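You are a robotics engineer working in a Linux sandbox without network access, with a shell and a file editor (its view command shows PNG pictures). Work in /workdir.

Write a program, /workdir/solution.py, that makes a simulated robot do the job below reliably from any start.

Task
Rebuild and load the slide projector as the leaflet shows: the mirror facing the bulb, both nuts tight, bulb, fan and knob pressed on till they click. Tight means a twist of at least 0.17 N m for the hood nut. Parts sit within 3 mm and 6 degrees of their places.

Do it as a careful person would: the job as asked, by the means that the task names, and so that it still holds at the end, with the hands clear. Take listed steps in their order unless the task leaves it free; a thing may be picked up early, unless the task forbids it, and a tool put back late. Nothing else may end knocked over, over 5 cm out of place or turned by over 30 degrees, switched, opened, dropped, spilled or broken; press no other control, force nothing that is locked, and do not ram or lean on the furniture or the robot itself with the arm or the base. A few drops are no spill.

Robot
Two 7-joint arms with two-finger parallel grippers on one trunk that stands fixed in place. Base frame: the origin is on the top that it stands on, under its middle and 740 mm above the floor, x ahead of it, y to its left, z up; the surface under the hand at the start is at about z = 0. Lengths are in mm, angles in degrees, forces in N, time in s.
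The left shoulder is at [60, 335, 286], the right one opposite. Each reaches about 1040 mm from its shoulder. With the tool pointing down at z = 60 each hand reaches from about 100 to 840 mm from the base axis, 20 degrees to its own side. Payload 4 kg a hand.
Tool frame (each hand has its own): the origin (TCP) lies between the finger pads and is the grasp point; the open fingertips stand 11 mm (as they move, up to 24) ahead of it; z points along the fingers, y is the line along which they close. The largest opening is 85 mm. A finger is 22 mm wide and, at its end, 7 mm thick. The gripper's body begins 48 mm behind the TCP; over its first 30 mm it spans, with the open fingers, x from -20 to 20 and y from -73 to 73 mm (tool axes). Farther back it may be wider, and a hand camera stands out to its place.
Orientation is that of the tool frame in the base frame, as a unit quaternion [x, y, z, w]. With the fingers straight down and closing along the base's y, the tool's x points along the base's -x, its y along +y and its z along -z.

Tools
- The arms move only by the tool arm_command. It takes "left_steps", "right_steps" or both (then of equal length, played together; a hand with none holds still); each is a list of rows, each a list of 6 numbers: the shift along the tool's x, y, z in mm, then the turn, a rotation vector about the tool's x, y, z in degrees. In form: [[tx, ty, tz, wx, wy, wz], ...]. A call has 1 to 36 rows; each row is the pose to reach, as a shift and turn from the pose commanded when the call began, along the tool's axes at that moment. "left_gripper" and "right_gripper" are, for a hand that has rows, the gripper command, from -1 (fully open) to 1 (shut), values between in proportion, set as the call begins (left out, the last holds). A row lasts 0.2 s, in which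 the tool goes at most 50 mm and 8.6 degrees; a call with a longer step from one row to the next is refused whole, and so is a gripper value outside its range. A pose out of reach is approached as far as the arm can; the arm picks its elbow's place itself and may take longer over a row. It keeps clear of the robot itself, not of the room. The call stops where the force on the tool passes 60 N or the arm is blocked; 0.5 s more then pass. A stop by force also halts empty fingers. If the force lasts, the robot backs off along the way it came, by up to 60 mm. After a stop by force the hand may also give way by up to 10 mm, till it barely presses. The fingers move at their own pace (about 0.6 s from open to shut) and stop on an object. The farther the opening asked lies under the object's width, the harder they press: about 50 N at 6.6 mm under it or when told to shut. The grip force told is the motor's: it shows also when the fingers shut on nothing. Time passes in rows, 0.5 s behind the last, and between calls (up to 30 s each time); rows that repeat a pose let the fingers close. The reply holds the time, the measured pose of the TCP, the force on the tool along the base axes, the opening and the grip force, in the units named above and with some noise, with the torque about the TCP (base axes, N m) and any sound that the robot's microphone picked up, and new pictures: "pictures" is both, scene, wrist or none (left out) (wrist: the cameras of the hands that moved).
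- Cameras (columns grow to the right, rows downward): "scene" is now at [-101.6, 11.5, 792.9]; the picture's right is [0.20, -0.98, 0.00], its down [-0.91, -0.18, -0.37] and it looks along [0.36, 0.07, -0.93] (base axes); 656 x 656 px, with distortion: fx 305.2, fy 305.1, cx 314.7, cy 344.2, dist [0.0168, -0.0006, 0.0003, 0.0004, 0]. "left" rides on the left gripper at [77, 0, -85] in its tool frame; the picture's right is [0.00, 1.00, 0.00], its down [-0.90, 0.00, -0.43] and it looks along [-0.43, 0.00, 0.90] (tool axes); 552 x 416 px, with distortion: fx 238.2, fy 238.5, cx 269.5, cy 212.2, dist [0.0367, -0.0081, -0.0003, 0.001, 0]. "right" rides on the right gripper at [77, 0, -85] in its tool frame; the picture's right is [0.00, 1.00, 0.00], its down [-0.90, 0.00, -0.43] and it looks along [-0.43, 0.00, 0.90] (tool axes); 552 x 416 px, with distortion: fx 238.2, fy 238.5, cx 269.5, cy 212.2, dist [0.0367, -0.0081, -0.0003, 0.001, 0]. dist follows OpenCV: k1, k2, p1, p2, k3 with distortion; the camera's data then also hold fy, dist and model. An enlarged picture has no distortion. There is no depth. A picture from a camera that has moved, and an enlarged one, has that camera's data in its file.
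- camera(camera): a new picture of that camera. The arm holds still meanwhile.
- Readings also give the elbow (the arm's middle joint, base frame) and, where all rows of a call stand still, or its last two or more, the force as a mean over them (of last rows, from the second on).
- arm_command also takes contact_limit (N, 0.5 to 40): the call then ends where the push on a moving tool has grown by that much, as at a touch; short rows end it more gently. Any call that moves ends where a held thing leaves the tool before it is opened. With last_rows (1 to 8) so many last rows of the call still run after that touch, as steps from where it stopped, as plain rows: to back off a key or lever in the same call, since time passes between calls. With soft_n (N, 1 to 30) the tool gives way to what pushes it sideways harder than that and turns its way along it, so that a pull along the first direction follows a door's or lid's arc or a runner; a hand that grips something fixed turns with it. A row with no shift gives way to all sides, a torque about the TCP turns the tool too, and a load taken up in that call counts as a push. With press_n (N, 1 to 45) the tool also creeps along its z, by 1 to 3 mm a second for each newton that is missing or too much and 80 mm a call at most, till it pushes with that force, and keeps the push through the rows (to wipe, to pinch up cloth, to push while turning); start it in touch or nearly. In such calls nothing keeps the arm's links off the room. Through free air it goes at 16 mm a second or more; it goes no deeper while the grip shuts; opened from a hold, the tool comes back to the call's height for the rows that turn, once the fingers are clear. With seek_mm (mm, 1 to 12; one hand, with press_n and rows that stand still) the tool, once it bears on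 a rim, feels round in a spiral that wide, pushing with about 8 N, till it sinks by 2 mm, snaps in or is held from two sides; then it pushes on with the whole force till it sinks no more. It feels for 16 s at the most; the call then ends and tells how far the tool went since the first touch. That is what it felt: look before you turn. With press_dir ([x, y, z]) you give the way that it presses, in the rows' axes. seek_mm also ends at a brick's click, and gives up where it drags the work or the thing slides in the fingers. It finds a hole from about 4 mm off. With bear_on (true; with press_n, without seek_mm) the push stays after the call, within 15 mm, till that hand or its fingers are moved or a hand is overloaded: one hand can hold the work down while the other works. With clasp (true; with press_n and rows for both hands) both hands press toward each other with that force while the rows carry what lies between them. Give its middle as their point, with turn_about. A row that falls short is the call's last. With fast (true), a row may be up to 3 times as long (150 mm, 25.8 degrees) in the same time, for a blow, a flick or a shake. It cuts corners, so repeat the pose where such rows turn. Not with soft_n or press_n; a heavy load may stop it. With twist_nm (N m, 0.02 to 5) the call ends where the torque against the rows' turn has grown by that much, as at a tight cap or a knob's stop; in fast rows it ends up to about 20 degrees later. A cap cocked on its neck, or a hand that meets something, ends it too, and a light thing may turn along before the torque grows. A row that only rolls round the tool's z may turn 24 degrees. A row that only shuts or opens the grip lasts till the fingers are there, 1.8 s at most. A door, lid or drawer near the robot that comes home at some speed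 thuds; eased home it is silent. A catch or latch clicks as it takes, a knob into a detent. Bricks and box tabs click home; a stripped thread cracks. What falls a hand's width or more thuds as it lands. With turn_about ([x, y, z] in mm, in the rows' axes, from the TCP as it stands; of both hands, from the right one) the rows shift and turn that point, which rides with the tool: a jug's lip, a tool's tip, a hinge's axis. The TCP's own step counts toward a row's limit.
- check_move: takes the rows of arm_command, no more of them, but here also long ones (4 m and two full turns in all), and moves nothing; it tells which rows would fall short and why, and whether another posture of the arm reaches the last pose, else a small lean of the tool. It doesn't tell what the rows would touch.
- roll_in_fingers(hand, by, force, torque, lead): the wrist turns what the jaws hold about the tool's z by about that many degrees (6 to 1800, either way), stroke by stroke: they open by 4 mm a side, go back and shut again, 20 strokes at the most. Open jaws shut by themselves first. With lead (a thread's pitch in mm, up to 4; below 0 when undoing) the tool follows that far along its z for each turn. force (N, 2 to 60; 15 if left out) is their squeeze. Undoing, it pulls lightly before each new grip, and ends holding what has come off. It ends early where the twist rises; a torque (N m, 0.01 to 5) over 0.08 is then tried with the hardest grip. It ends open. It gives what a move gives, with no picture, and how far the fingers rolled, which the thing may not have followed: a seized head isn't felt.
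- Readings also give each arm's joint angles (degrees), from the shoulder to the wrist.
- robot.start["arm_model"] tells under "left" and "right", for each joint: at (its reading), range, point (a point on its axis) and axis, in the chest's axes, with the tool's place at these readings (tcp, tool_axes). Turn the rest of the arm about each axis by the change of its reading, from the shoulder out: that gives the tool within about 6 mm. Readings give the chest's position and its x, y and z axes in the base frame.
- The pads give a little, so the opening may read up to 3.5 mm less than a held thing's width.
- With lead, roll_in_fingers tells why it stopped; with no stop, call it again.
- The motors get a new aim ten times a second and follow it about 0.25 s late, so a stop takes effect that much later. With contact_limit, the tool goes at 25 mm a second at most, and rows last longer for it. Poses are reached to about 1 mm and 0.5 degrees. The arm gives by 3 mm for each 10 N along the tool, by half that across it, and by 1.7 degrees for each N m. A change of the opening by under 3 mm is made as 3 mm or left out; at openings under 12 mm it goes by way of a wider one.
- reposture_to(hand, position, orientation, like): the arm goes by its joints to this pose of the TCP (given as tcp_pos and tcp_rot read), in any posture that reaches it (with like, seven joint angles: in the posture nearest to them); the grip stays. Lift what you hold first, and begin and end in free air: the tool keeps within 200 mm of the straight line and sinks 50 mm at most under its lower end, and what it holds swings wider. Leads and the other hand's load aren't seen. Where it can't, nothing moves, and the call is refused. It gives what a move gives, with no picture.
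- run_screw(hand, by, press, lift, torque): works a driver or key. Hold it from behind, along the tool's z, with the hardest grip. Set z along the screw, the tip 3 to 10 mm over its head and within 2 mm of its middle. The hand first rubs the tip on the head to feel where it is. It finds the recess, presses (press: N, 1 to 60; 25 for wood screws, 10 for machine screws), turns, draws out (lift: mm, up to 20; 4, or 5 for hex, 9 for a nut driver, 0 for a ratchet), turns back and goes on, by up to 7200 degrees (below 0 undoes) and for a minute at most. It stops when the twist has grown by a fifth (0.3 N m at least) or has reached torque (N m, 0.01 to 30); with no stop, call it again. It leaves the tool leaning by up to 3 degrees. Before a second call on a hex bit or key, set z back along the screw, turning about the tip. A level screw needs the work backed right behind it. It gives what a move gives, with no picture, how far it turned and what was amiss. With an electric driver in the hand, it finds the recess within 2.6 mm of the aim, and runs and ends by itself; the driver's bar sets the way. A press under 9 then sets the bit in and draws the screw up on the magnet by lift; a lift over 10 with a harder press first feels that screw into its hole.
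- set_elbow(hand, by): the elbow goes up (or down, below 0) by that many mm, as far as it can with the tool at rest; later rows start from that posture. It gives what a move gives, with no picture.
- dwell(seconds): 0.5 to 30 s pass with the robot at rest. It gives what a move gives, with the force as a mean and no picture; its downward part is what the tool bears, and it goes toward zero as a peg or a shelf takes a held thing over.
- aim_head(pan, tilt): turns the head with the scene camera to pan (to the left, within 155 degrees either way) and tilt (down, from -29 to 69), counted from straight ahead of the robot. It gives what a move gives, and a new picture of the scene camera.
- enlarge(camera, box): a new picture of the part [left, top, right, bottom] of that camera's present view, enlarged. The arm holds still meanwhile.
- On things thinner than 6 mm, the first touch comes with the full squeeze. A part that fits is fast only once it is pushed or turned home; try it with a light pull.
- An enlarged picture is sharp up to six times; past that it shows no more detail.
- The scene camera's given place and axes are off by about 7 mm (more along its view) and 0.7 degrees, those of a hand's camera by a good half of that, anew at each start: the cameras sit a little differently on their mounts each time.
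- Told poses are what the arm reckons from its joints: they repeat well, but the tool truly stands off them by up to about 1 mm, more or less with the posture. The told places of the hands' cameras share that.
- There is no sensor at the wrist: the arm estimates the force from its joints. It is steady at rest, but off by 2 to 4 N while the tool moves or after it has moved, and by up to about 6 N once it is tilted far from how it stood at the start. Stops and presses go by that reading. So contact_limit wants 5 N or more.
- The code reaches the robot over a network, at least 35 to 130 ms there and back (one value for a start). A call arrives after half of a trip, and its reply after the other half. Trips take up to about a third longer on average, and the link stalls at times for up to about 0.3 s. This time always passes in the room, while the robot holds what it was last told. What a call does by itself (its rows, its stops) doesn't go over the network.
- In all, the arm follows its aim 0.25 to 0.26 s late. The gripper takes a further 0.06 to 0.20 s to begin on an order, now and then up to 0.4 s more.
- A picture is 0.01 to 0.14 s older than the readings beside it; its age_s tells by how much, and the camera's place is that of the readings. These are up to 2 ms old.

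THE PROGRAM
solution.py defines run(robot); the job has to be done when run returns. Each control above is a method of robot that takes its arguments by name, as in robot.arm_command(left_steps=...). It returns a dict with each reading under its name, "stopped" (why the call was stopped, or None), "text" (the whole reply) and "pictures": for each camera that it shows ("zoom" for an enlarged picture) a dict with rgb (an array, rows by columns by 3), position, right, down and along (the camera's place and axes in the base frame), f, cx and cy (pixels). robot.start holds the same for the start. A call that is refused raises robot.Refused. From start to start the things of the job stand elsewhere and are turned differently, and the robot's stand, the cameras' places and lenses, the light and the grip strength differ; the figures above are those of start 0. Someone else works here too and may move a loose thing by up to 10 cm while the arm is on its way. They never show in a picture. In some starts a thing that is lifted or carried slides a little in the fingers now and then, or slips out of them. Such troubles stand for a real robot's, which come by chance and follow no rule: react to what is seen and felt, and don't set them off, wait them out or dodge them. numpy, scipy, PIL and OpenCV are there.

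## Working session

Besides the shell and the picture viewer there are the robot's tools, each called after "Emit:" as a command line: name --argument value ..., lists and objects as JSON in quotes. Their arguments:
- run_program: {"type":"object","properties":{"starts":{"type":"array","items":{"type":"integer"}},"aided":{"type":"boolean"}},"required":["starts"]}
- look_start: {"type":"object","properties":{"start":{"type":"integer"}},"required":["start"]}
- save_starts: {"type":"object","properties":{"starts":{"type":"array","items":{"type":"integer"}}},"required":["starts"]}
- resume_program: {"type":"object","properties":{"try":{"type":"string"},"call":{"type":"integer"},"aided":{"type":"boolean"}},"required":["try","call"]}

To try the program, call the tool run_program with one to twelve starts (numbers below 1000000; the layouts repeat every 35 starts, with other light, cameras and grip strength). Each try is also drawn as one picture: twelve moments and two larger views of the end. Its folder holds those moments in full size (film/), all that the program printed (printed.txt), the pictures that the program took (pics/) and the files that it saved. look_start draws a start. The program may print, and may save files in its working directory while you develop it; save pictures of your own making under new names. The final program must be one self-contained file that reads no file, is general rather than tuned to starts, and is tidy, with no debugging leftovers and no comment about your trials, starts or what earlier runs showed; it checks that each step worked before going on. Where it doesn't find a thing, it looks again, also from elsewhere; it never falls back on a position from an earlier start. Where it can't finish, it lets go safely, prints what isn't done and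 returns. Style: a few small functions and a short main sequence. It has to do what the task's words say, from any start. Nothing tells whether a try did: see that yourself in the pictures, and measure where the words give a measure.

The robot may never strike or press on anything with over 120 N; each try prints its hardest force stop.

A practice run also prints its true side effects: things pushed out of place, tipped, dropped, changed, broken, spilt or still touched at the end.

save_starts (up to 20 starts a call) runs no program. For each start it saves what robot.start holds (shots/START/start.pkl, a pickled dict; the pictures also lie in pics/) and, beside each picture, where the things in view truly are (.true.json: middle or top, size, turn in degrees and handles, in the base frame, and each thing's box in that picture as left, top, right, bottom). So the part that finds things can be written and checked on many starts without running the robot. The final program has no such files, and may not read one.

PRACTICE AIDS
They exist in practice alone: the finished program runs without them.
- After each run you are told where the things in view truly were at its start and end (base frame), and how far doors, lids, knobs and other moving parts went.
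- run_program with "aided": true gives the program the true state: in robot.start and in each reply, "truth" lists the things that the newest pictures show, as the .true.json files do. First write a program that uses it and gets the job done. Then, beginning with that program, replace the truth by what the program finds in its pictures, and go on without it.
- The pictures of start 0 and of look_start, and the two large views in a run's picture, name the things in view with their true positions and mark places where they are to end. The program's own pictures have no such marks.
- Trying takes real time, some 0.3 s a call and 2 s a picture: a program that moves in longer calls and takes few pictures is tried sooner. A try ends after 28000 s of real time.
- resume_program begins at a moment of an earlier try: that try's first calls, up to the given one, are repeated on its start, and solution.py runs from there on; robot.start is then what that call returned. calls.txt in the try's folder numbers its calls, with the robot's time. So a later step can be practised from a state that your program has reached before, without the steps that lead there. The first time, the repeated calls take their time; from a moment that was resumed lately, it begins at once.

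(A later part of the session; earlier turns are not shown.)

View /workdir/runs/003_start0/pics/002_zoom.png

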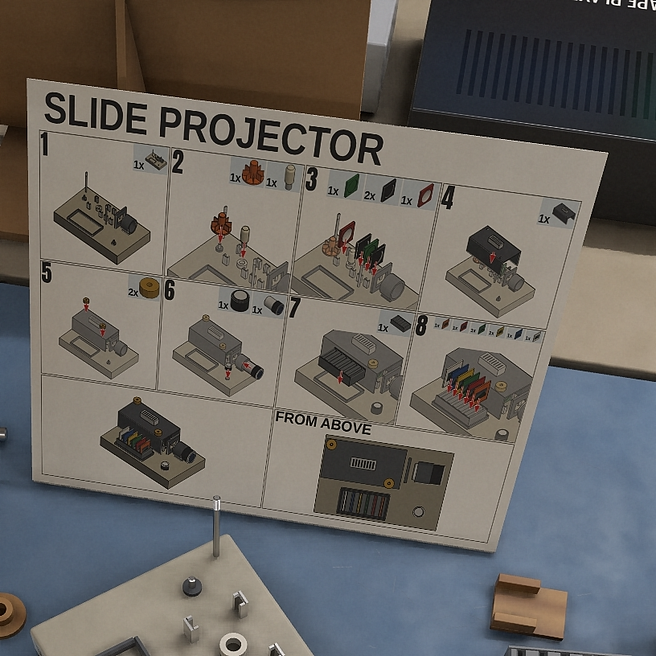

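View /workdir/runs/003_start0/pics/007_zoom.png

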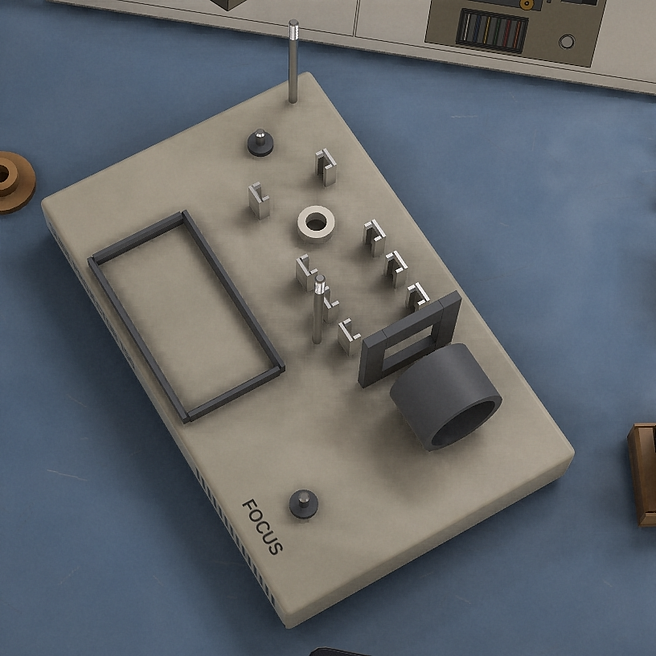

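View /workdir/runs/003_start0/pics/008_zoom.png

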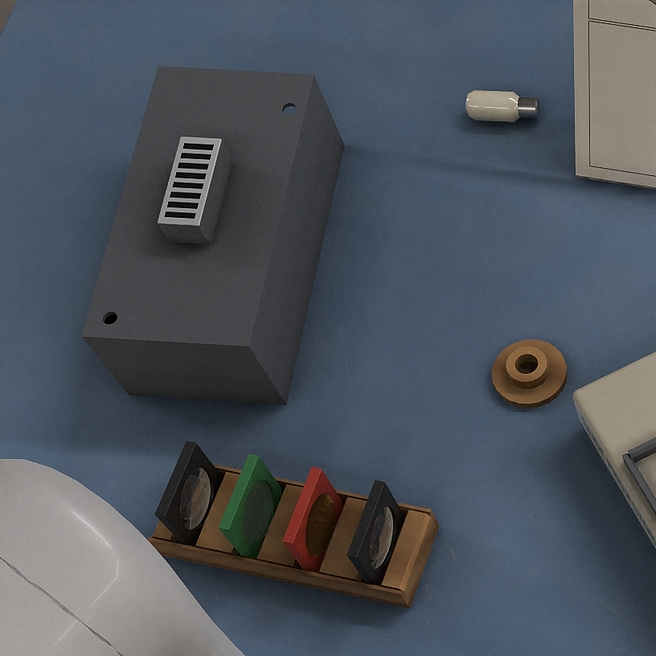

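View /workdir/runs/003_start0/pics/009_zoom.png

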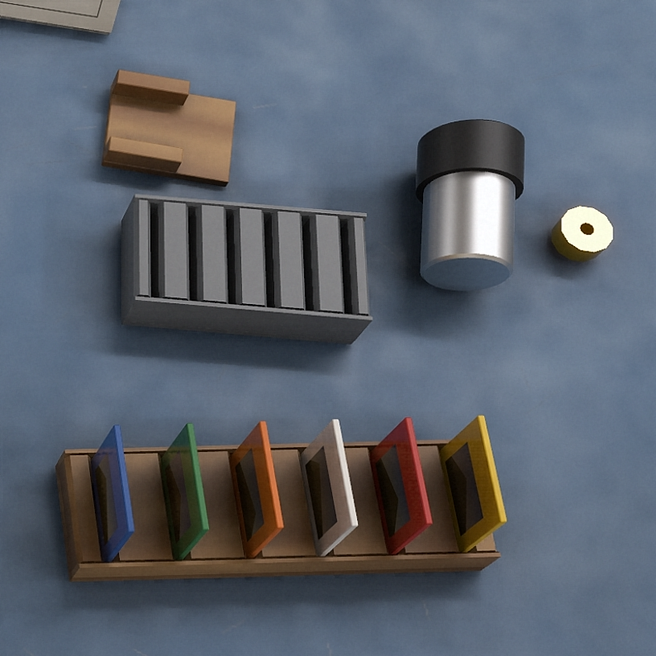

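View /workdir/runs/003_start0/pics/003_zoom.png

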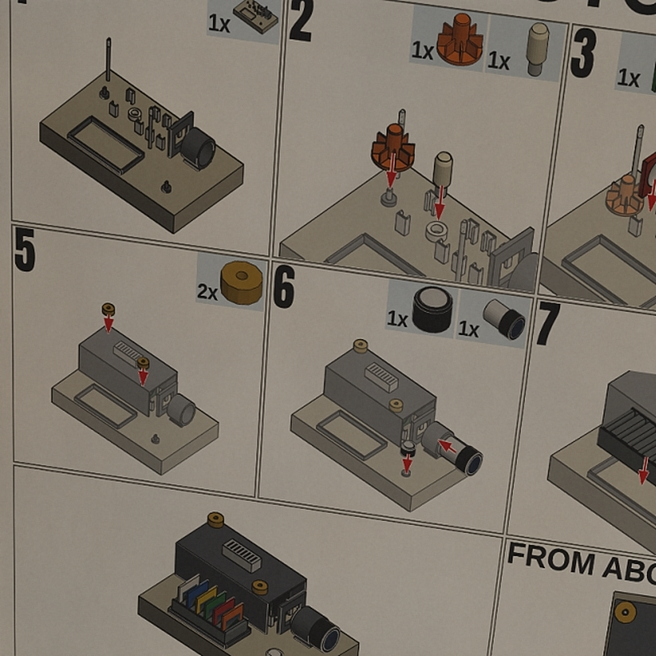

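View /workdir/runs/003_start0/pics/004_zoom.png

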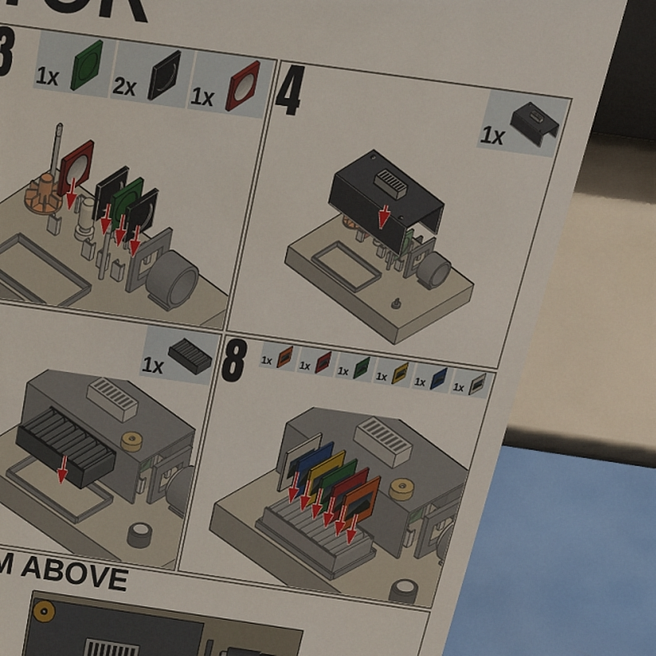

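View /workdir/runs/003_start0/pics/006_zoom.png

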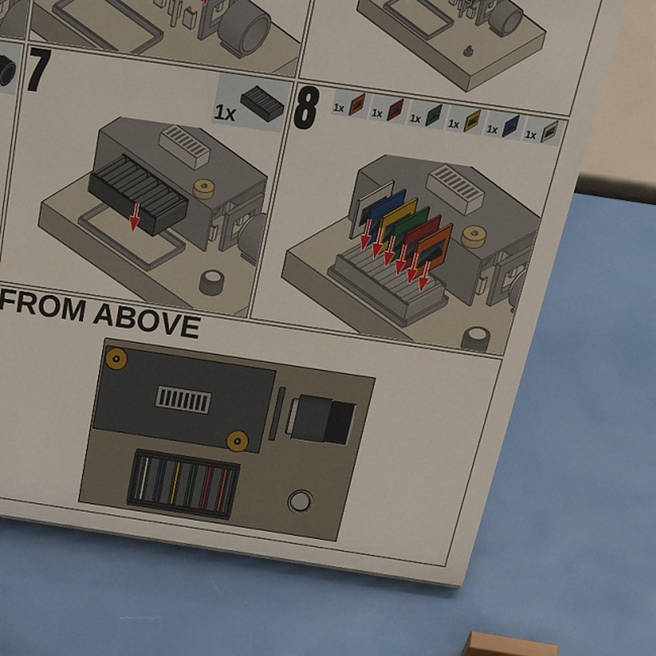

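View /workdir/runs/003_start0/film.png

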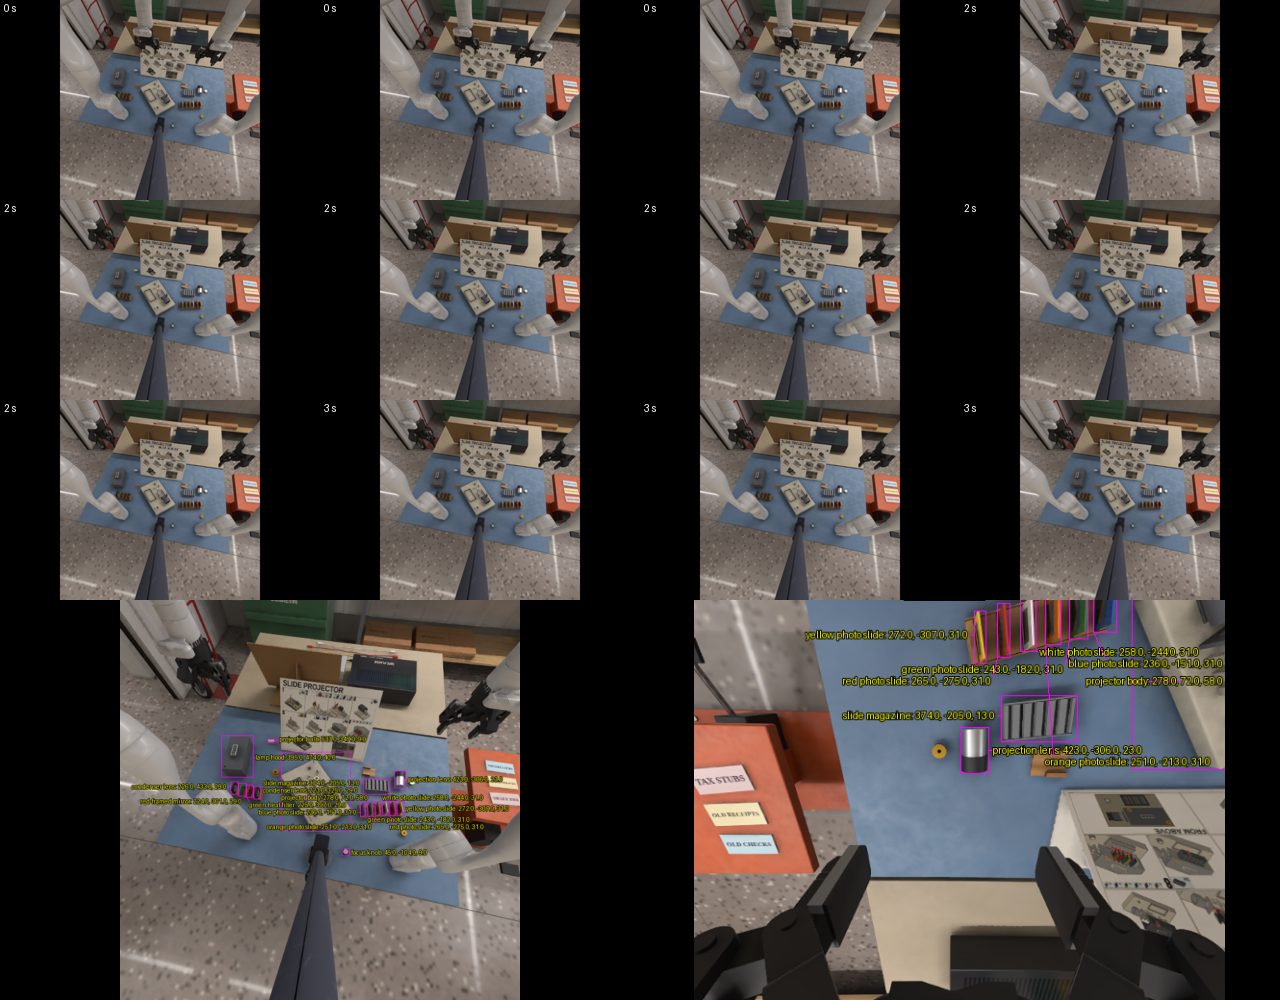

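```bash
cd /workdir; mkdir -p tmp; python3 -c "
import pickle,json,cv2,numpy as np
ims=[]
for s in range(12):
    st=pickle.load(open(f'shots/{s}/start.pkl','rb'))
    im=st['pictures']['scene']['rgb'][80:500,60:600]
    ims.append(im)
    T={}
    for c in ('scene','left','right'):
        for t in json.load(open(f'shots/{s}/pics/000_{c}.true.json'))['things']:
            T[(t['name'],tuple(t['centre']))]=t
    print('---',s, st['left_tcp_pos'],st['right_tcp_pos'],st['head pan, tilt'], st['chest position'], st['pictures']['scene']['position'],st['pictures']['scene']['f'],st['pictures']['left']['f'],st['pictures']['left']['rgb'].shape)
    print('; '.join(f\"{t['name']} {[int(v) for v in t['centre']]} y{t['yaw']:.0f} t{t['tilt']}\"+(str(t['size']) if 'nut' in t['name'] or 'fan' in t['name'] else '') for t in T.values() if 'photo' not in t['name'] or 'white' in t['name']))
for k in range(2):
    g=np.vstack([np.hstack(ims[k*6+r*3:k*6+r*3+3]) for r in range(2)])
    cv2.imwrite(f'tmp/g{k}.png',g[...,::-1])
"
```

```text
--- 0 [428.1, 167.1, 343.9] [413.6, -201.0, 334.6] [11.3, 68.2] [-0.1, -0.0, 285.8] [-101.6   11.5  792.9] 305.2 238.2 (416, 552, 3)
projector body [278, 72, 58] y-139 t0; red-framed mirror [224, 361, 29] y-91 t0; condenser lens [226, 433, 29] y-91 t0; green heat filter [225, 397, 29] y-91 t0; condenser lens [223, 325, 29] y-91 t0; lamp hood [395, 474, 40] y7 t0; projection lens [423, -306, 23] y2 t5; slide magazine [374, -205, 13] y-84 t0; white photo slide [258, -244, 31] y-77 t0; projector bulb [537, 347, 9] y8 t90; focus knob [45, -104, 9] y165 t0
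--- 1 [456.4, 61.6, 364.6] [420.6, -343.9, 269.9] [6.1, 62.0] [0.0, -0.1, 285.8] [-92.3   7.3 799.8] 287.4 238.2 (416, 552, 3)
projector body [204, 38, 58] y-89 t0; red-framed mirror [247, 291, 29] y-96 t0; condenser lens [254, 362, 29] y-96 t0; green heat filter [250, 326, 29] y-96 t0; condenser lens [243, 255, 29] y-96 t0; lamp hood [405, 420, 40] y95 t0; projection lens [427, -298, 23] y84 t5; slide magazine [433, 21, 13] y97 t0; white photo slide [268, -266, 31] y-116 t0; projector bulb [171, 298, 9] y-68 t90; orange fan [603, 343, 16] y92 t0[44.0, 43.0, 32.0]
--- 2 [460.0, -2.0, 363.4] [440.7, -610.0, 289.4] [-3.7, 63.8] [0.3, -0.2, 285.9] [-94.5  -4.2 797.7] 287.2 238.2 (416, 552, 3)
projector body [348, -25, 58] y-95 t0; red-framed mirror [160, 214, 29] y-80 t0; condenser lens [147, 285, 29] y-80 t0; green heat filter [154, 250, 29] y-80 t0; condenser lens [166, 179, 29] y-80 t0; lamp hood [452, 368, 40] y-10 t0; projection lens [541, -359, 23] y-89 t5; slide magazine [109, -70, 13] y-105 t0; white photo slide [287, -325, 31] y-90 t0; projector bulb [460, 172, 9] y-176 t90; orange fan [143, 64, 16] y69 t0[44.0, 43.0, 32.0]
--- 3 [427.4, 169.6, 279.1] [475.3, -262.8, 312.2] [16.7, 59.0] [-0.0, -0.2, 285.6] [-91.   20.6 803.5] 263.3 238.2 (416, 552, 3)
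projector body [230, 99, 58] y84 t0; red-framed mirror [255, 451, 29] y-92 t0; condenser lens [258, 523, 29] y-92 t0; green heat filter [257, 487, 29] y-92 t0; condenser lens [254, 415, 29] y-92 t0; lamp hood [538, 520, 40] y56 t0; projection lens [444, -38, 23] y1 t5; slide magazine [353, -156, 13] y-105 t0; white photo slide [187, -192, 31] y-75 t0; projector bulb [456, 213, 9] y-75 t90; orange fan [285, 319, 16] y-43 t0[44.0, 43.0, 32.0]
--- 4 [358.6, 113.6, 358.6] [469.7, -274.7, 344.8] [8.7, 62.5] [-0.0, -0.1, 286.0] [-93.4  10.2 799.2] 252.7 238.2 (416, 552, 3)
projector body [285, 97, 58] y179 t0; red-framed mirror [265, 352, 29] y-90 t0; condenser lens [265, 424, 29] y-90 t0; green heat filter [265, 388, 29] y-90 t0; condenser lens [265, 316, 29] y-90 t0; lamp hood [443, 449, 40] y35 t0; projection lens [543, -381, 23] y57 t5; slide magazine [310, -169, 13] y-62 t0; white photo slide [206, -253, 31] y-90 t0; projector bulb [436, 241, 9] y-116 t90; orange fan [164, 263, 16] y0 t0[44.0, 43.0, 32.0]
--- 5 [366.5, 85.0, 341.8] [514.5, -351.0, 254.5] [2.5, 60.1] [0.1, 0.1, 285.9] [-89.5   3.  802.1] 340.9 238.2 (416, 552, 3)
projector body [248, 57, 58] y176 t0; red-framed mirror [248, 377, 29] y-112 t0; condenser lens [275, 444, 29] y-112 t0; green heat filter [261, 410, 29] y-112 t0; condenser lens [235, 344, 29] y-112 t0; lamp hood [594, 387, 40] y36 t0; projection lens [409, -401, 23] y-73 t5; slide magazine [273, -150, 13] y-115 t0; white photo slide [154, -222, 31] y-83 t0; projector bulb [310, 209, 9] y-72 t90; orange fan [109, 244, 16] y54 t0[44.0, 43.0, 32.0]
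--- 6 [455.8, -57.4, 363.0] [422.8, -622.3, 314.2] [-9.5, 62.6] [-0.1, 0.0, 286.0] [-93.5 -11.1 799.2] 322.0 238.2 (416, 552, 3)
projector body [312, -32, 58] y-90 t0; red-framed mirror [158, 136, 29] y-73 t0; condenser lens [136, 205, 29] y-73 t0; green heat filter [147, 171, 29] y-73 t0; condenser lens [169, 102, 29] y-73 t0; lamp hood [529, 316, 40] y-162 t0; projection lens [245, -517, 23] y-177 t5; slide magazine [431, -556, 13] y-133 t0; white photo slide [275, -356, 31] y-109 t0; projector bulb [457, 80, 9] y132 t90; orange fan [315, 376, 16] y67 t0[44.0, 43.0, 32.0]
--- 7 [395.4, 234.5, 299.2] [446.5, -107.9, 307.2] [12.5, 62.2] [0.1, 0.1, 285.8] [-93.7  14.8 799.6] 320.8 238.2 (416, 552, 3)
projector body [287, 187, 58] y-88 t0; red-framed mirror [317, 486, 29] y-75 t0; condenser lens [299, 555, 29] y-75 t0; green heat filter [308, 520, 29] y-75 t0; condenser lens [327, 451, 29] y-75 t0; lamp hood [546, 523, 40] y-1 t0; projection lens [427, -194, 23] y-78 t5; slide magazine [328, -88, 13] y-86 t0; white photo slide [206, -127, 31] y-96 t0; orange fan [469, 417, 16] y-111 t0[44.0, 43.0, 32.0]; focus knob [402, -286, 9] y81 t0
--- 8 [464.8, 420.1, 345.6] [374.9, -31.9, 347.7] [15.8, 59.6] [-0.1, -0.1, 285.7] [-91.4  19.4 802.8] 322.0 238.2 (416, 552, 3)
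projector body [377, 167, 58] y-86 t0; red-framed mirror [186, 365, 29] y-71 t0; green heat filter [174, 399, 29] y-71 t0; condenser lens [198, 331, 29] y-71 t0; lamp hood [540, 469, 40] y-78 t0; projection lens [474, -240, 23] y136 t5; slide magazine [347, -79, 13] y-108 t0; white photo slide [164, -129, 31] y-115 t0; orange fan [317, 485, 16] y-5 t0[44.0, 43.0, 32.0]; focus knob [115, 164, 9] y-143 t0; hood nut [343, -288, 7] y-5 t0[25.0, 24.0, 14.0]
--- 9 [417.0, 192.4, 329.4] [482.0, -250.7, 277.0] [2.9, 64.1] [-0.0, -0.1, 285.9] [-94.7   3.2 797.4] 268.2 238.2 (416, 552, 3)
projector body [320, 90, 58] y-179 t0; red-framed mirror [272, 307, 29] y-79 t0; condenser lens [258, 378, 29] y-79 t0; green heat filter [265, 343, 29] y-79 t0; condenser lens [278, 272, 29] y-79 t0; lamp hood [586, 400, 40] y115 t0; projection lens [307, -362, 23] y166 t5; slide magazine [392, -267, 13] y89 t0; white photo slide [285, -183, 31] y-88 t0; projector bulb [333, 458, 9] y130 t90; orange fan [149, 332, 16] y62 t0[44.0, 43.0, 32.0]
--- 10 [449.5, 97.8, 261.6] [468.1, -276.0, 279.5] [1.2, 58.2] [0.0, -0.0, 285.9] [-87.    1.4 804.6] 275.6 238.2 (416, 552, 3)
projector body [330, 70, 58] y-90 t0; red-framed mirror [257, 397, 29] y-122 t0; condenser lens [295, 458, 29] y-122 t0; green heat filter [276, 427, 29] y-122 t0; condenser lens [238, 366, 29] y-122 t0; lamp hood [495, 377, 40] y-103 t0; projection lens [355, -261, 24] y-133 t11; slide magazine [204, -404, 13] y173 t0; white photo slide [136, -148, 31] y-57 t0; projector bulb [131, 14, 9] y167 t90; orange fan [471, 186, 16] y58 t0[44.0, 43.0, 32.0]
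--- 11 [460.0, 2.8, 364.5] [455.3, -432.0, 357.5] [1.0, 61.8] [-0.0, 0.1, 285.9] [-91.5   1.1 800.1] 282.6 238.2 (416, 552, 3)
projector body [249, 85, 58] y-7 t0; red-framed mirror [246, 384, 29] y-93 t0; condenser lens [249, 456, 29] y-93 t0; green heat filter [248, 420, 29] y-93 t0; condenser lens [244, 348, 29] y-93 t0; lamp hood [550, 369, 40] y-154 t0; projection lens [465, 40, 23] y103 t5; slide magazine [500, -282, 13] y84 t0; white photo slide [327, -296, 31] y-73 t0; projector bulb [291, 255, 9] y171 t90; orange fan [378, 439, 16] y87 t0[44.0, 43.0, 32.0]
```

View /workdir/tmp/g0.png

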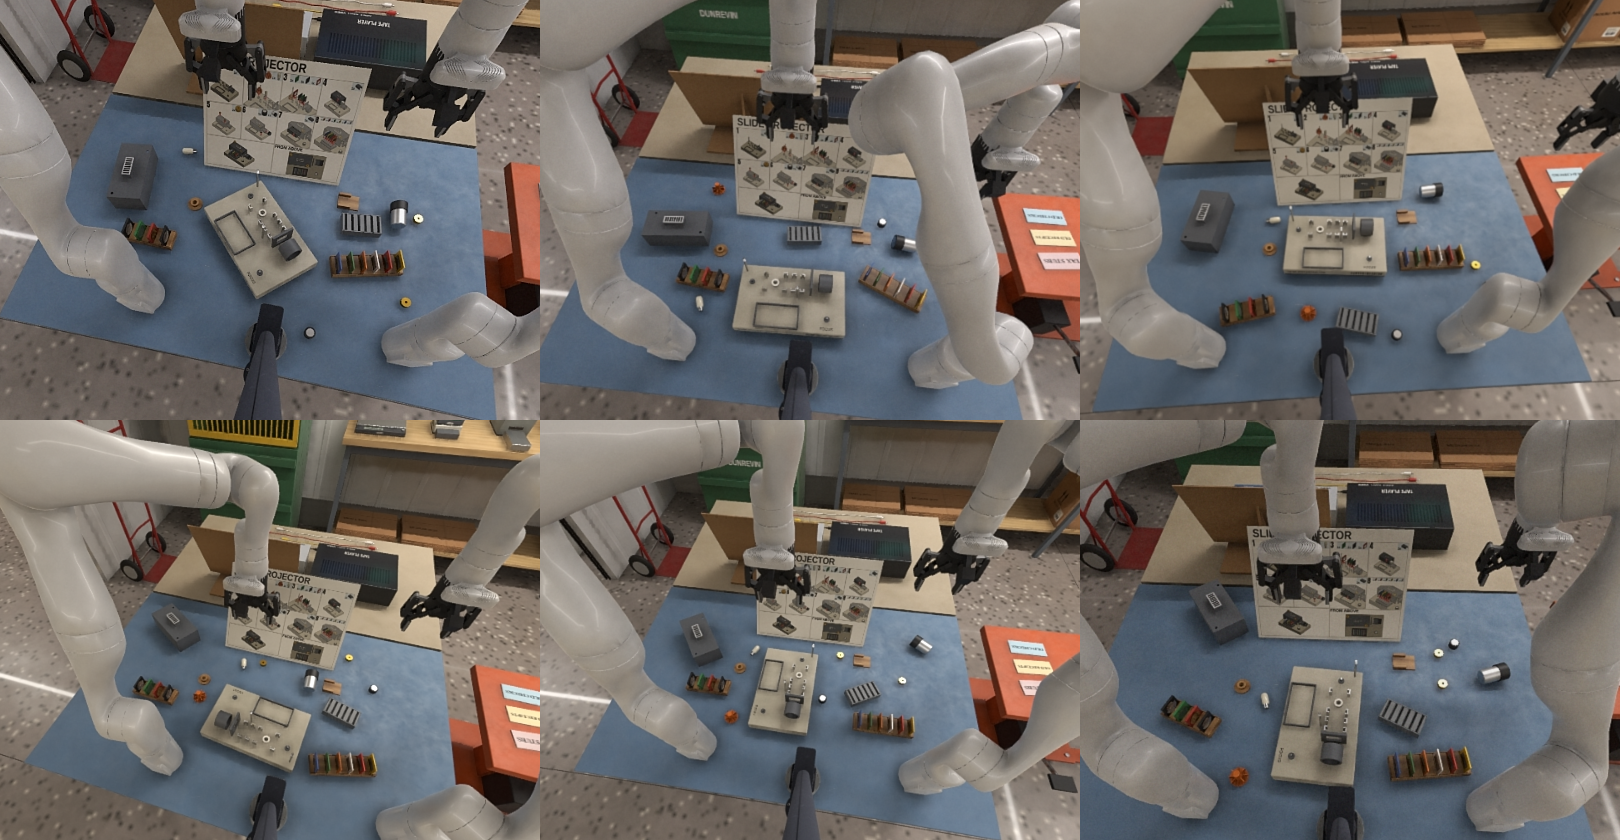

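View /workdir/tmp/g1.png

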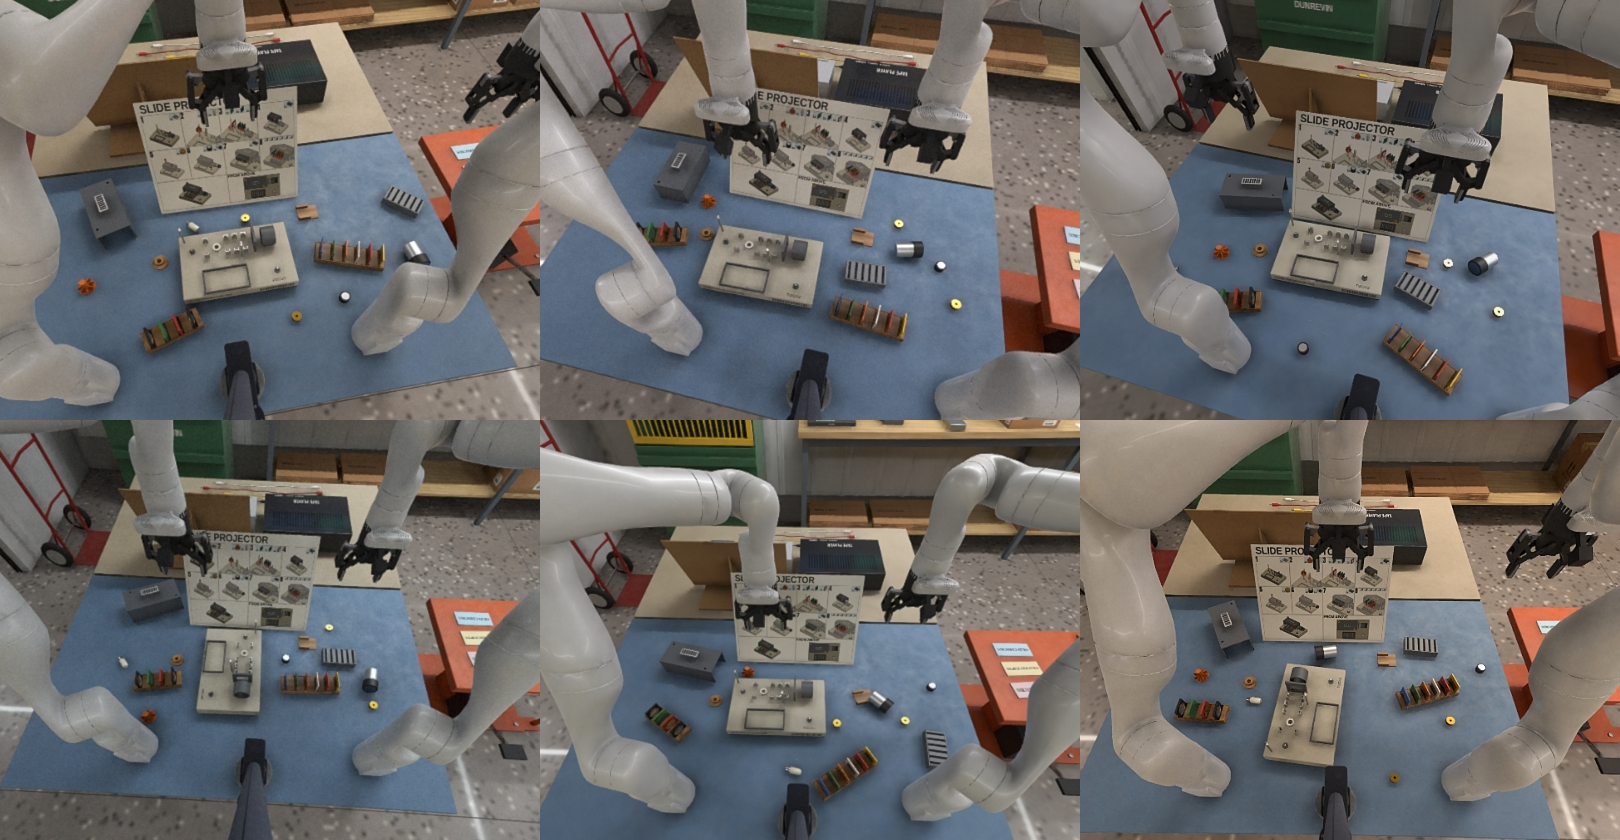

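```bash
cd /workdir; cat > lib0.py <<'EOF'
import numpy as np, pickle
from scipy.spatial.transform import Rotation as Rot
def pose(p=(0,0,0), R=np.eye(3)):
    T=np.eye(4); T[:3,:3]=R; T[:3,3]=p; return T
def rot(ax,deg): return Rot.from_euler(ax,deg,degrees=True).as_matrix()
DOWN=rot('y',180)
def tool(p,yaw=0,tilt=0): return pose(p,rot('z',yaw)@DOWN@rot('y',tilt))
CAM=pose([77,0,-85],np.array([[0,1,0],[-0.9022,0,-0.4313],[-0.4313,0,0.9022]]).T)
class Arm:
    def __init__(s,robot,h):
        s.r=robot; s.h=h; s.read(robot.start)
    def read(s,r):
        s.last=r
        s.T=pose(r[s.h+'_tcp_pos'],Rot.from_quat(r[s.h+'_tcp_rot']).as_matrix()); s.q=np.array(r[s.h+'_joint angles']); return r
    def rows(s,G,v=45,w=8,hold=0):
        D=np.linalg.inv(s.T)@G; rv=Rot.from_matrix(D[:3,:3]).as_rotvec(degrees=True)
        n=int(max(1,np.ceil(np.linalg.norm(D[:3,3])/v),np.ceil(np.linalg.norm(rv)/w)))
        return [list(map(float,np.r_[D[:3,3],rv]*min(1,(i+1)/n))) for i in range(n+hold)]
    def move(s,G,v=45,w=8,hold=0,grip=None,**k):
        rows=s.rows(G,v,w,hold)
        if grip is not None: k[s.h+'_gripper']=grip
        r=s.read(s.r.arm_command(**{s.h+'_steps':rows[:36]},**k))
        if len(rows)>36 and not r['stopped']: return s.move(G,v,w,hold)
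        return r
    def err(s,G):
        D=np.linalg.inv(G)@s.T
        return np.round(np.r_[s.T[:3,3]-G[:3,3],Rot.from_matrix(D[:3,:3]).as_rotvec(degrees=True)],2)
    def look_pose(s,target,dist,yaw,tilt=25.55):
        T=tool([0,0,0],yaw,tilt); C=T@CAM
        T[:3,3]=np.array(target)-C[:3,2]*dist-C[:3,3]; return T
    def zoom(s,z=2.0,c=(269.5,212.2)):
        w,h=552/z/2,416/z/2
        return s.r.enlarge(camera=s.h,box=[int(c[0]-w),int(c[1]-h),int(c[0]+w),int(c[1]+h)])
EOF
cat > solution.py <<'EOF'
import sys,os; sys.path.insert(0,'/workdir')
print(os.getcwd())
from lib0 import *
def run(robot):
    L=Arm(robot,'left'); R=Arm(robot,'right')
    G=tool([400,450,350]); r=L.move(G); print(r['text'])
    G=tool([300,0,300]); r=R.move(G); print(R.err(G))
    out=[]
    for yaw,tilt,dist in [(0,25.55,300),(0,0,300),(40,0,300),(90,25.55,300),(90,0,300),(90,-25,300),(135,0,300),(180,25.55,300),(180,0,300),(220,0,300),(270,25.55,300),(270,0,300)]:
        G=R.look_pose([285,97,50],dist,yaw,tilt)
        c=robot.check_move(right_steps=R.rows(G)); print(c)
        r=R.move(G,hold=1); print(yaw,tilt,R.err(G),R.q,r['stopped'])
        z=R.zoom(1.6); print(z['text'])
        out.append((R.T,R.q,z['pictures']['zoom']))
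    pickle.dump(out,open('body_views.pkl','wb'))
EOF
```

```text
(no output)
```

Emit:
run_program --starts '[4]'

```text
start 4: the program ran to its end; ended at 27 s after 38 calls; force stops 0; side effects: none; picture: runs/004_start4/film.png
truly, at the start (base frame, mm): projector body middle [285.0, 97.0, 58.0], turned 179.0 degrees; red-framed mirror middle [265.0, 352.0, 29.0], turned -90.0 degrees; condenser lens middle [265.0, 424.0, 29.0], turned -90.0 degrees; green heat filter middle [265.0, 388.0, 29.0], turned -90.0 degrees; condenser lens middle [265.0, 316.0, 29.0], turned -90.0 degrees; lamp hood middle [443.0, 449.0, 40.0], turned 35.0 degrees; projection lens middle [543.0, -381.0, 23.0], turned 57.0 degrees; slide magazine middle [310.0, -169.0, 13.0], turned -62.0 degrees; white photo slide middle [206.0, -253.0, 31.0], turned -90.0 degrees; blue photo slide middle [205.0, -157.0, 31.0], turned -90.0 degrees; yellow photo slide middle [206.0, -317.0, 31.0], turned -90.0 degrees; green photo slide middle [206.0, -189.0, 31.0], turned -90.0 degrees; red photo slide middle [206.0, -285.0, 31.0], turned -90.0 degrees; orange photo slide middle [206.0, -221.0, 31.0], turned -90.0 degrees; projector bulb middle [436.0, 241.0, 9.0], turned -116.0 degrees; orange fan middle [164.0, 263.0, 16.0], turned 0.0 degrees
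truly, at the end (base frame, mm): projector body middle [285.0, 97.0, 58.0], turned 179.0 degrees; red-framed mirror middle [265.0, 352.0, 29.0], turned -90.0 degrees; condenser lens middle [265.0, 424.0, 29.0], turned -90.0 degrees; green heat filter middle [265.0, 388.0, 29.0], turned -90.0 degrees; condenser lens middle [265.0, 316.0, 29.0], turned -90.0 degrees; lamp hood middle [443.0, 449.0, 40.0], turned 35.0 degrees; projection lens middle [543.0, -381.0, 23.0], turned 57.0 degrees; slide magazine middle [310.0, -169.0, 13.0], turned -62.0 degrees; white photo slide middle [206.0, -253.0, 31.0], turned -90.0 degrees; blue photo slide middle [205.0, -157.0, 31.0], turned -90.0 degrees; yellow photo slide middle [206.0, -317.0, 31.0], turned -90.0 degrees; green photo slide middle [206.0, -189.0, 31.0], turned -90.0 degrees; red photo slide middle [206.0, -285.0, 31.0], turned -90.0 degrees; orange photo slide middle [206.0, -221.0, 31.0], turned -90.0 degrees; projector bulb middle [436.0, 241.0, 9.0], turned -116.0 degrees; orange fan middle [164.0, 263.0, 16.0], turned 0.0 degrees
 8 (row 1: joint 6, 7 at its end (1 is at the shoulder); short by 10.0 mm and 8.0 degrees; another posture of the arm reaches the last pose)', 'right hand would fall short': 'row 1, 2, 3, 4, 5, 6, 7, 8 (row 1: joint 6, 7 at its end (1 is at the shoulder); short by 10.0 mm and 8.0 degrees; another posture of the arm reaches the last pose)', 'pictures': {}}
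180 0 [-31.79 -70.2  -15.36   6.98  -6.5   61.12] [  16.8   83.7 -128.5  101.3   77.6  117.4  175.2] None
1.62 times; it has an f, cx and cy of its own
{'stopped': None, 'text': 'right hand would fall short: row 1, 2, 3, 4, 5, 6, 7, 8, 9, 10, 11, 12, 13 (row 1: joint 6, 7 at its end (1 is at the shoulder); short by 8.0 mm and 8.0 degrees; another posture of the arm reaches the last pose)', 'right hand would fall short': 'row 1, 2, 3, 4, 5, 6, 7, 8, 9, 10, 11, 12, 13 (row 1: joint 6, 7 at its end (1 is at the shoulder); short by 8.0 mm and 8.0 degrees; another posture of the arm reaches the last pose)', 'pictures': {}}
220 0 [ -20.53 -103.58  -15.26    9.65   -4.3   100.66] [  16.9   83.8 -128.6  101.3   77.5  117.3  175.5] None
1.62 times; it has an f, cx and cy of its own
{'stopped': None, 'text': 'right hand would fall short: row 1, 2, 3, 4, 5, 6, 7, 8, 9, 10, 11, 12, 13, 14, 15, 16, 17, 18, 19 (row 1: joint 6, 7 at its end (1 is at the shoulder); short by 2.0 mm and 8.0 degrees; another posture of the arm reaches the last pose)', 'right hand would fall short': 'row 1, 2, 3, 4, 5, 6, 7, 8, 9, 10, 11, 12, 13, 14, 15, 16, 17, 18, 19 (row 1: joint 6, 7 at its end (1 is at the shoulder); short by 2.0 mm and 8.0 degrees; another posture of the arm reaches the last pose)', 'pictures': {}}
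270 25.55 [ 18.3  -37.29 -19.9  -21.17  -7.7  149.82] [  16.9   83.5 -128.4  101.8   77.6  117.2  175.2] None
1.62 times; it has an f, cx and cy of its own
{'stopped': None, 'text': 'right hand would fall short: row 1, 2, 3, 4, 5, 6, 7, 8, 9, 10, 11, 12, 13, 14, 15, 16, 17, 18, 19 (row 1: joint 6, 7 at its end (1 is at the shoulder); short by 6.0 mm and 8.0 degrees; another posture of the arm reaches the last pose)', 'right hand would fall short': 'row 1, 2, 3, 4, 5, 6, 7, 8, 9, 10, 11, 12, 13, 14, 15, 16, 17, 18, 19 (row 1: joint 6, 7 at its end (1 is at the shoulder); short by 6.0 mm and 8.0 degrees; another posture of the arm reaches the last pose)', 'pictures': {}}
270 0 [  17.4  -121.69  -15.26   12.54    0.88  149.9 ] [  17.1   83.5 -128.4  101.7   77.6  117.2  175.5] None
1.62 times; it has an f, cx and cy of its own
```

```bash
cd /workdir; grep -v "^1.6" runs/004_start4/printed.txt | cut -c1-260 | head -50; ls runs/004_start4 runs/004_start4/pics | head -20; cat runs/004_start4/calls.txt | head -12
```

```text
/workdir/runs/004_start4
t: 4.7
left_tcp_pos: [400.9, 449.5, 349.8]
left_tcp_rot: [0.0, 1.0, 0.0, 0.0]
left_force: [1.1, 0.2, 0.8]
left_moment: [-0.07, 0.08, -0.26]
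left_opening: 85.2
left_finger_force: 0.0
left_joint angles: [-75.3, 22.3, -79.4, 89.7, 21.9, 86.3, 175.3]
left_elbow: [89.0, 482.1, 677.0]
right_tcp_pos: [469.7, -274.8, 344.7]
right_tcp_rot: [0.0, 1.0, 0.0, 0.001]
right_force: [0.0, -0.1, 0.1]
right_moment: [0.03, 0.02, -0.01]
right_opening: 85.2
right_finger_force: 0.0
right_joint angles: [-38.8, 34.8, -83.3, 81.9, 34.6, 92.8, 138.8]
right_elbow: [235.9, -485.9, 634.8]
left joints allow a turn about the tool's z of: [40.0, -360.0]
chest position: [-0.0, -0.1, 286.0]
chest axes: [[1.0, 0.0, 0.0], [0.0, 1.0, 0.0], [0.0, 0.0, 1.0]]
head pan, tilt: [8.7, 62.5]
[-0.5   0.6   0.6   0.   -0.11  0.  ]
{'stopped': None, 'text': 'every row is in reach', 'every row is in reach': '', 'pictures': {}}
0 25.55 [ 0.19 -0.4  -1.1   0.    0.1   0.  ] [ 22.   55.5 -65.1  63.   23.5  93.3 103.8] None
{'stopped': None, 'text': 'every row is in reach', 'every row is in reach': '', 'pictures': {}}
0 0 [ 0.39 -0.4   0.74 -0.34 -0.11  0.11] [ 31.4  37.6 -62.5  88.1  34.1  74.9  82.1] None
{'stopped': None, 'text': 'every row is in reach', 'every row is in reach': '', 'pictures': {}}
40 0 [ 0.33  0.08  0.04  0.03  0.25 -0.13] [ 22.3  41.  -74.2  92.5  40.   77.9 118.3] None
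{'stopped': None, 'text': 'right hand would fall short: row 7 (row 7: joint 6, 7 at its end (1 is at the shoulder); short by 4.0 mm and 3.0 degrees; another posture of the arm reaches the last pose)', 'right hand would fall short': 'row 7 (row 7: joint 6, 7 at
90 25.55 [-1.7  -3.21 -0.5  -0.48 -0.88  2.13] [ 50.   60.3 -64.2  47.7  50.2 117.7 175.6] None
{'stopped': None, 'text': 'every row is in reach', 'every row is in reach': '', 'pictures': {}}
90 0 [-0.8  -0.01 -0.26  0.24 -0.41  0.32] [ 15.2  45.8 -81.7  92.8  46.   81.7 168.2] None
{'stopped': None, 'text': 'every row is in reach', 'every row is in reach': '', 'pictures': {}}
90 -25 [-0.6  -0.66  0.38  0.04  0.27 -0.18] [ -19.8   52.8 -100.7  125.5   61.2   52.9  162. ] None
{'stopped': None, 'text': 'right hand would fall short: row 5, 6, 7 (row 5: joint 6, 7 at its end (1 is at the shoulder); short by 10.0 mm and 5.0 degrees; another posture of the arm reaches the last pose)', 'right hand would fall short': 'row 5, 6, 7 (row 5: 
135 0 [-14.75 -33.45 -15.36   3.48  -9.04  16.79] [  16.5   84.2 -129.   101.2   77.7  117.3  175.2] None
{'stopped': None, 'text': 'right hand would fall short: row 1, 2, 3, 4, 5, 6, 7, 8, 9 (row 1: joint 6, 7 at its end (1 is at the shoulder); short by 9.0 mm and 7.0 degrees; another posture of the arm reaches the last pose)', 'right hand would fall short': 'row
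180 25.55 [ 54.31 -70.2  -19.7   -6.8  -30.24  61.96] [  16.6   84.1 -128.9  101.2   77.7  117.3  175.5] None
{'stopped': None, 'text': 'right hand would fall short: row 1, 2, 3, 4, 5, 6, 7, 8 (row 1: joint 6, 7 at its end (1 is at the shoulder); short by 10.0 mm and 8.0 degrees; another posture of the arm reaches the last pose)', 'right hand would fall short': 'row 1
180 0 [-31.79 -70.2  -15.36   6.98  -6.5   61.12] [  16.8   83.7 -128.5  101.3   77.6  117.4  175.2] None
{'stopped': None, 'text': 'right hand would fall short: row 1, 2, 3, 4, 5, 6, 7, 8, 9, 10, 11, 12, 13 (row 1: joint 6, 7 at its end (1 is at the shoulder); short by 8.0 mm and 8.0 degrees; another posture of the arm reaches the last pose)', 'right hand would f
220 0 [ -20.53 -103.58  -15.26    9.65   -4.3   100.66] [  16.9   83.8 -128.6  101.3   77.5  117.3  175.5] None
{'stopped': None, 'text': 'right hand would fall short: row 1, 2, 3, 4, 5, 6, 7, 8, 9, 10, 11, 12, 13, 14, 15, 16, 17, 18, 19 (row 1: joint 6, 7 at its end (1 is at the shoulder); short by 2.0 mm and 8.0 degrees; another posture of the arm reaches the last pos
270 25.55 [ 18.3  -37.29 -19.9  -21.17  -7.7  149.82] [  16.9   83.5 -128.4  101.8   77.6  117.2  175.2] None
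{'stopped': None, 'text': 'right hand would fall short: row 1, 2, 3, 4, 5, 6, 7, 8, 9, 10, 11, 12, 13, 14, 15, 16, 17, 18, 19 (row 1: joint 6, 7 at its end (1 is at the shoulder); short by 6.0 mm and 8.0 degrees; another posture of the arm reaches the last pos
270 0 [  17.4  -121.69  -15.26   12.54    0.88  149.9 ] [  17.1   83.5 -128.4  101.7   77.6  117.2  175.5] None
runs/004_start4:
body_views.pkl
calls.txt
film
film.png
pics
printed.txt
solution.py

runs/004_start4/pics:
000_left.json
000_left.png
000_right.json
000_right.png
000_scene.json
000_scene.png
006_zoom.json
006_zoom.png
009_zoom.json
009_zoom.png
1 4.7 s arm_command
2 7.1 s arm_command
3 7.2 s check_move
4 8.8 s arm_command
5 8.9 s enlarge
6 9.0 s check_move
7 10.6 s arm_command
8 10.7 s enlarge
9 10.8 s check_move
10 12.8 s arm_command
11 12.9 s enlarge
12 13.1 s check_move
```

```bash
cd /workdir; cat > mont.py <<'EOF'
import sys,cv2,numpy as np
def mont(ims,out,cols=3,scale=1.0,labels=None):
    h=max(i.shape[0] for i in ims); w=max(i.shape[1] for i in ims)
    rows=(len(ims)+cols-1)//cols
    G=np.zeros((rows*h,cols*w,3),np.uint8)
    for k,i in enumerate(ims):
        y,x=k//cols*h,k%cols*w
        G[y:y+i.shape[0],x:x+i.shape[1]]=i
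        if labels: cv2.putText(G,str(labels[k]),(x+4,y+18),0,0.6/scale if scale<1 else 0.6,(0,255,255),1 if scale>=1 else 2)
    if scale!=1: G=cv2.resize(G,None,fx=scale,fy=scale,interpolation=cv2.INTER_AREA if scale<1 else cv2.INTER_CUBIC)
    cv2.imwrite(out,G)
if __name__=='__main__':
    out,cols,scale=sys.argv[1],int(sys.argv[2]),float(sys.argv[3])
    fs=sys.argv[4:]
    mont([cv2.imread(f) for f in fs],out,cols,scale,[f.split('/')[-1][:-4] for f in fs])
EOF
python3 mont.py tmp/m.png 3 1 $(ls runs/004_start4/pics/*zoom.png | head -6)
```

```text
(no output)
```

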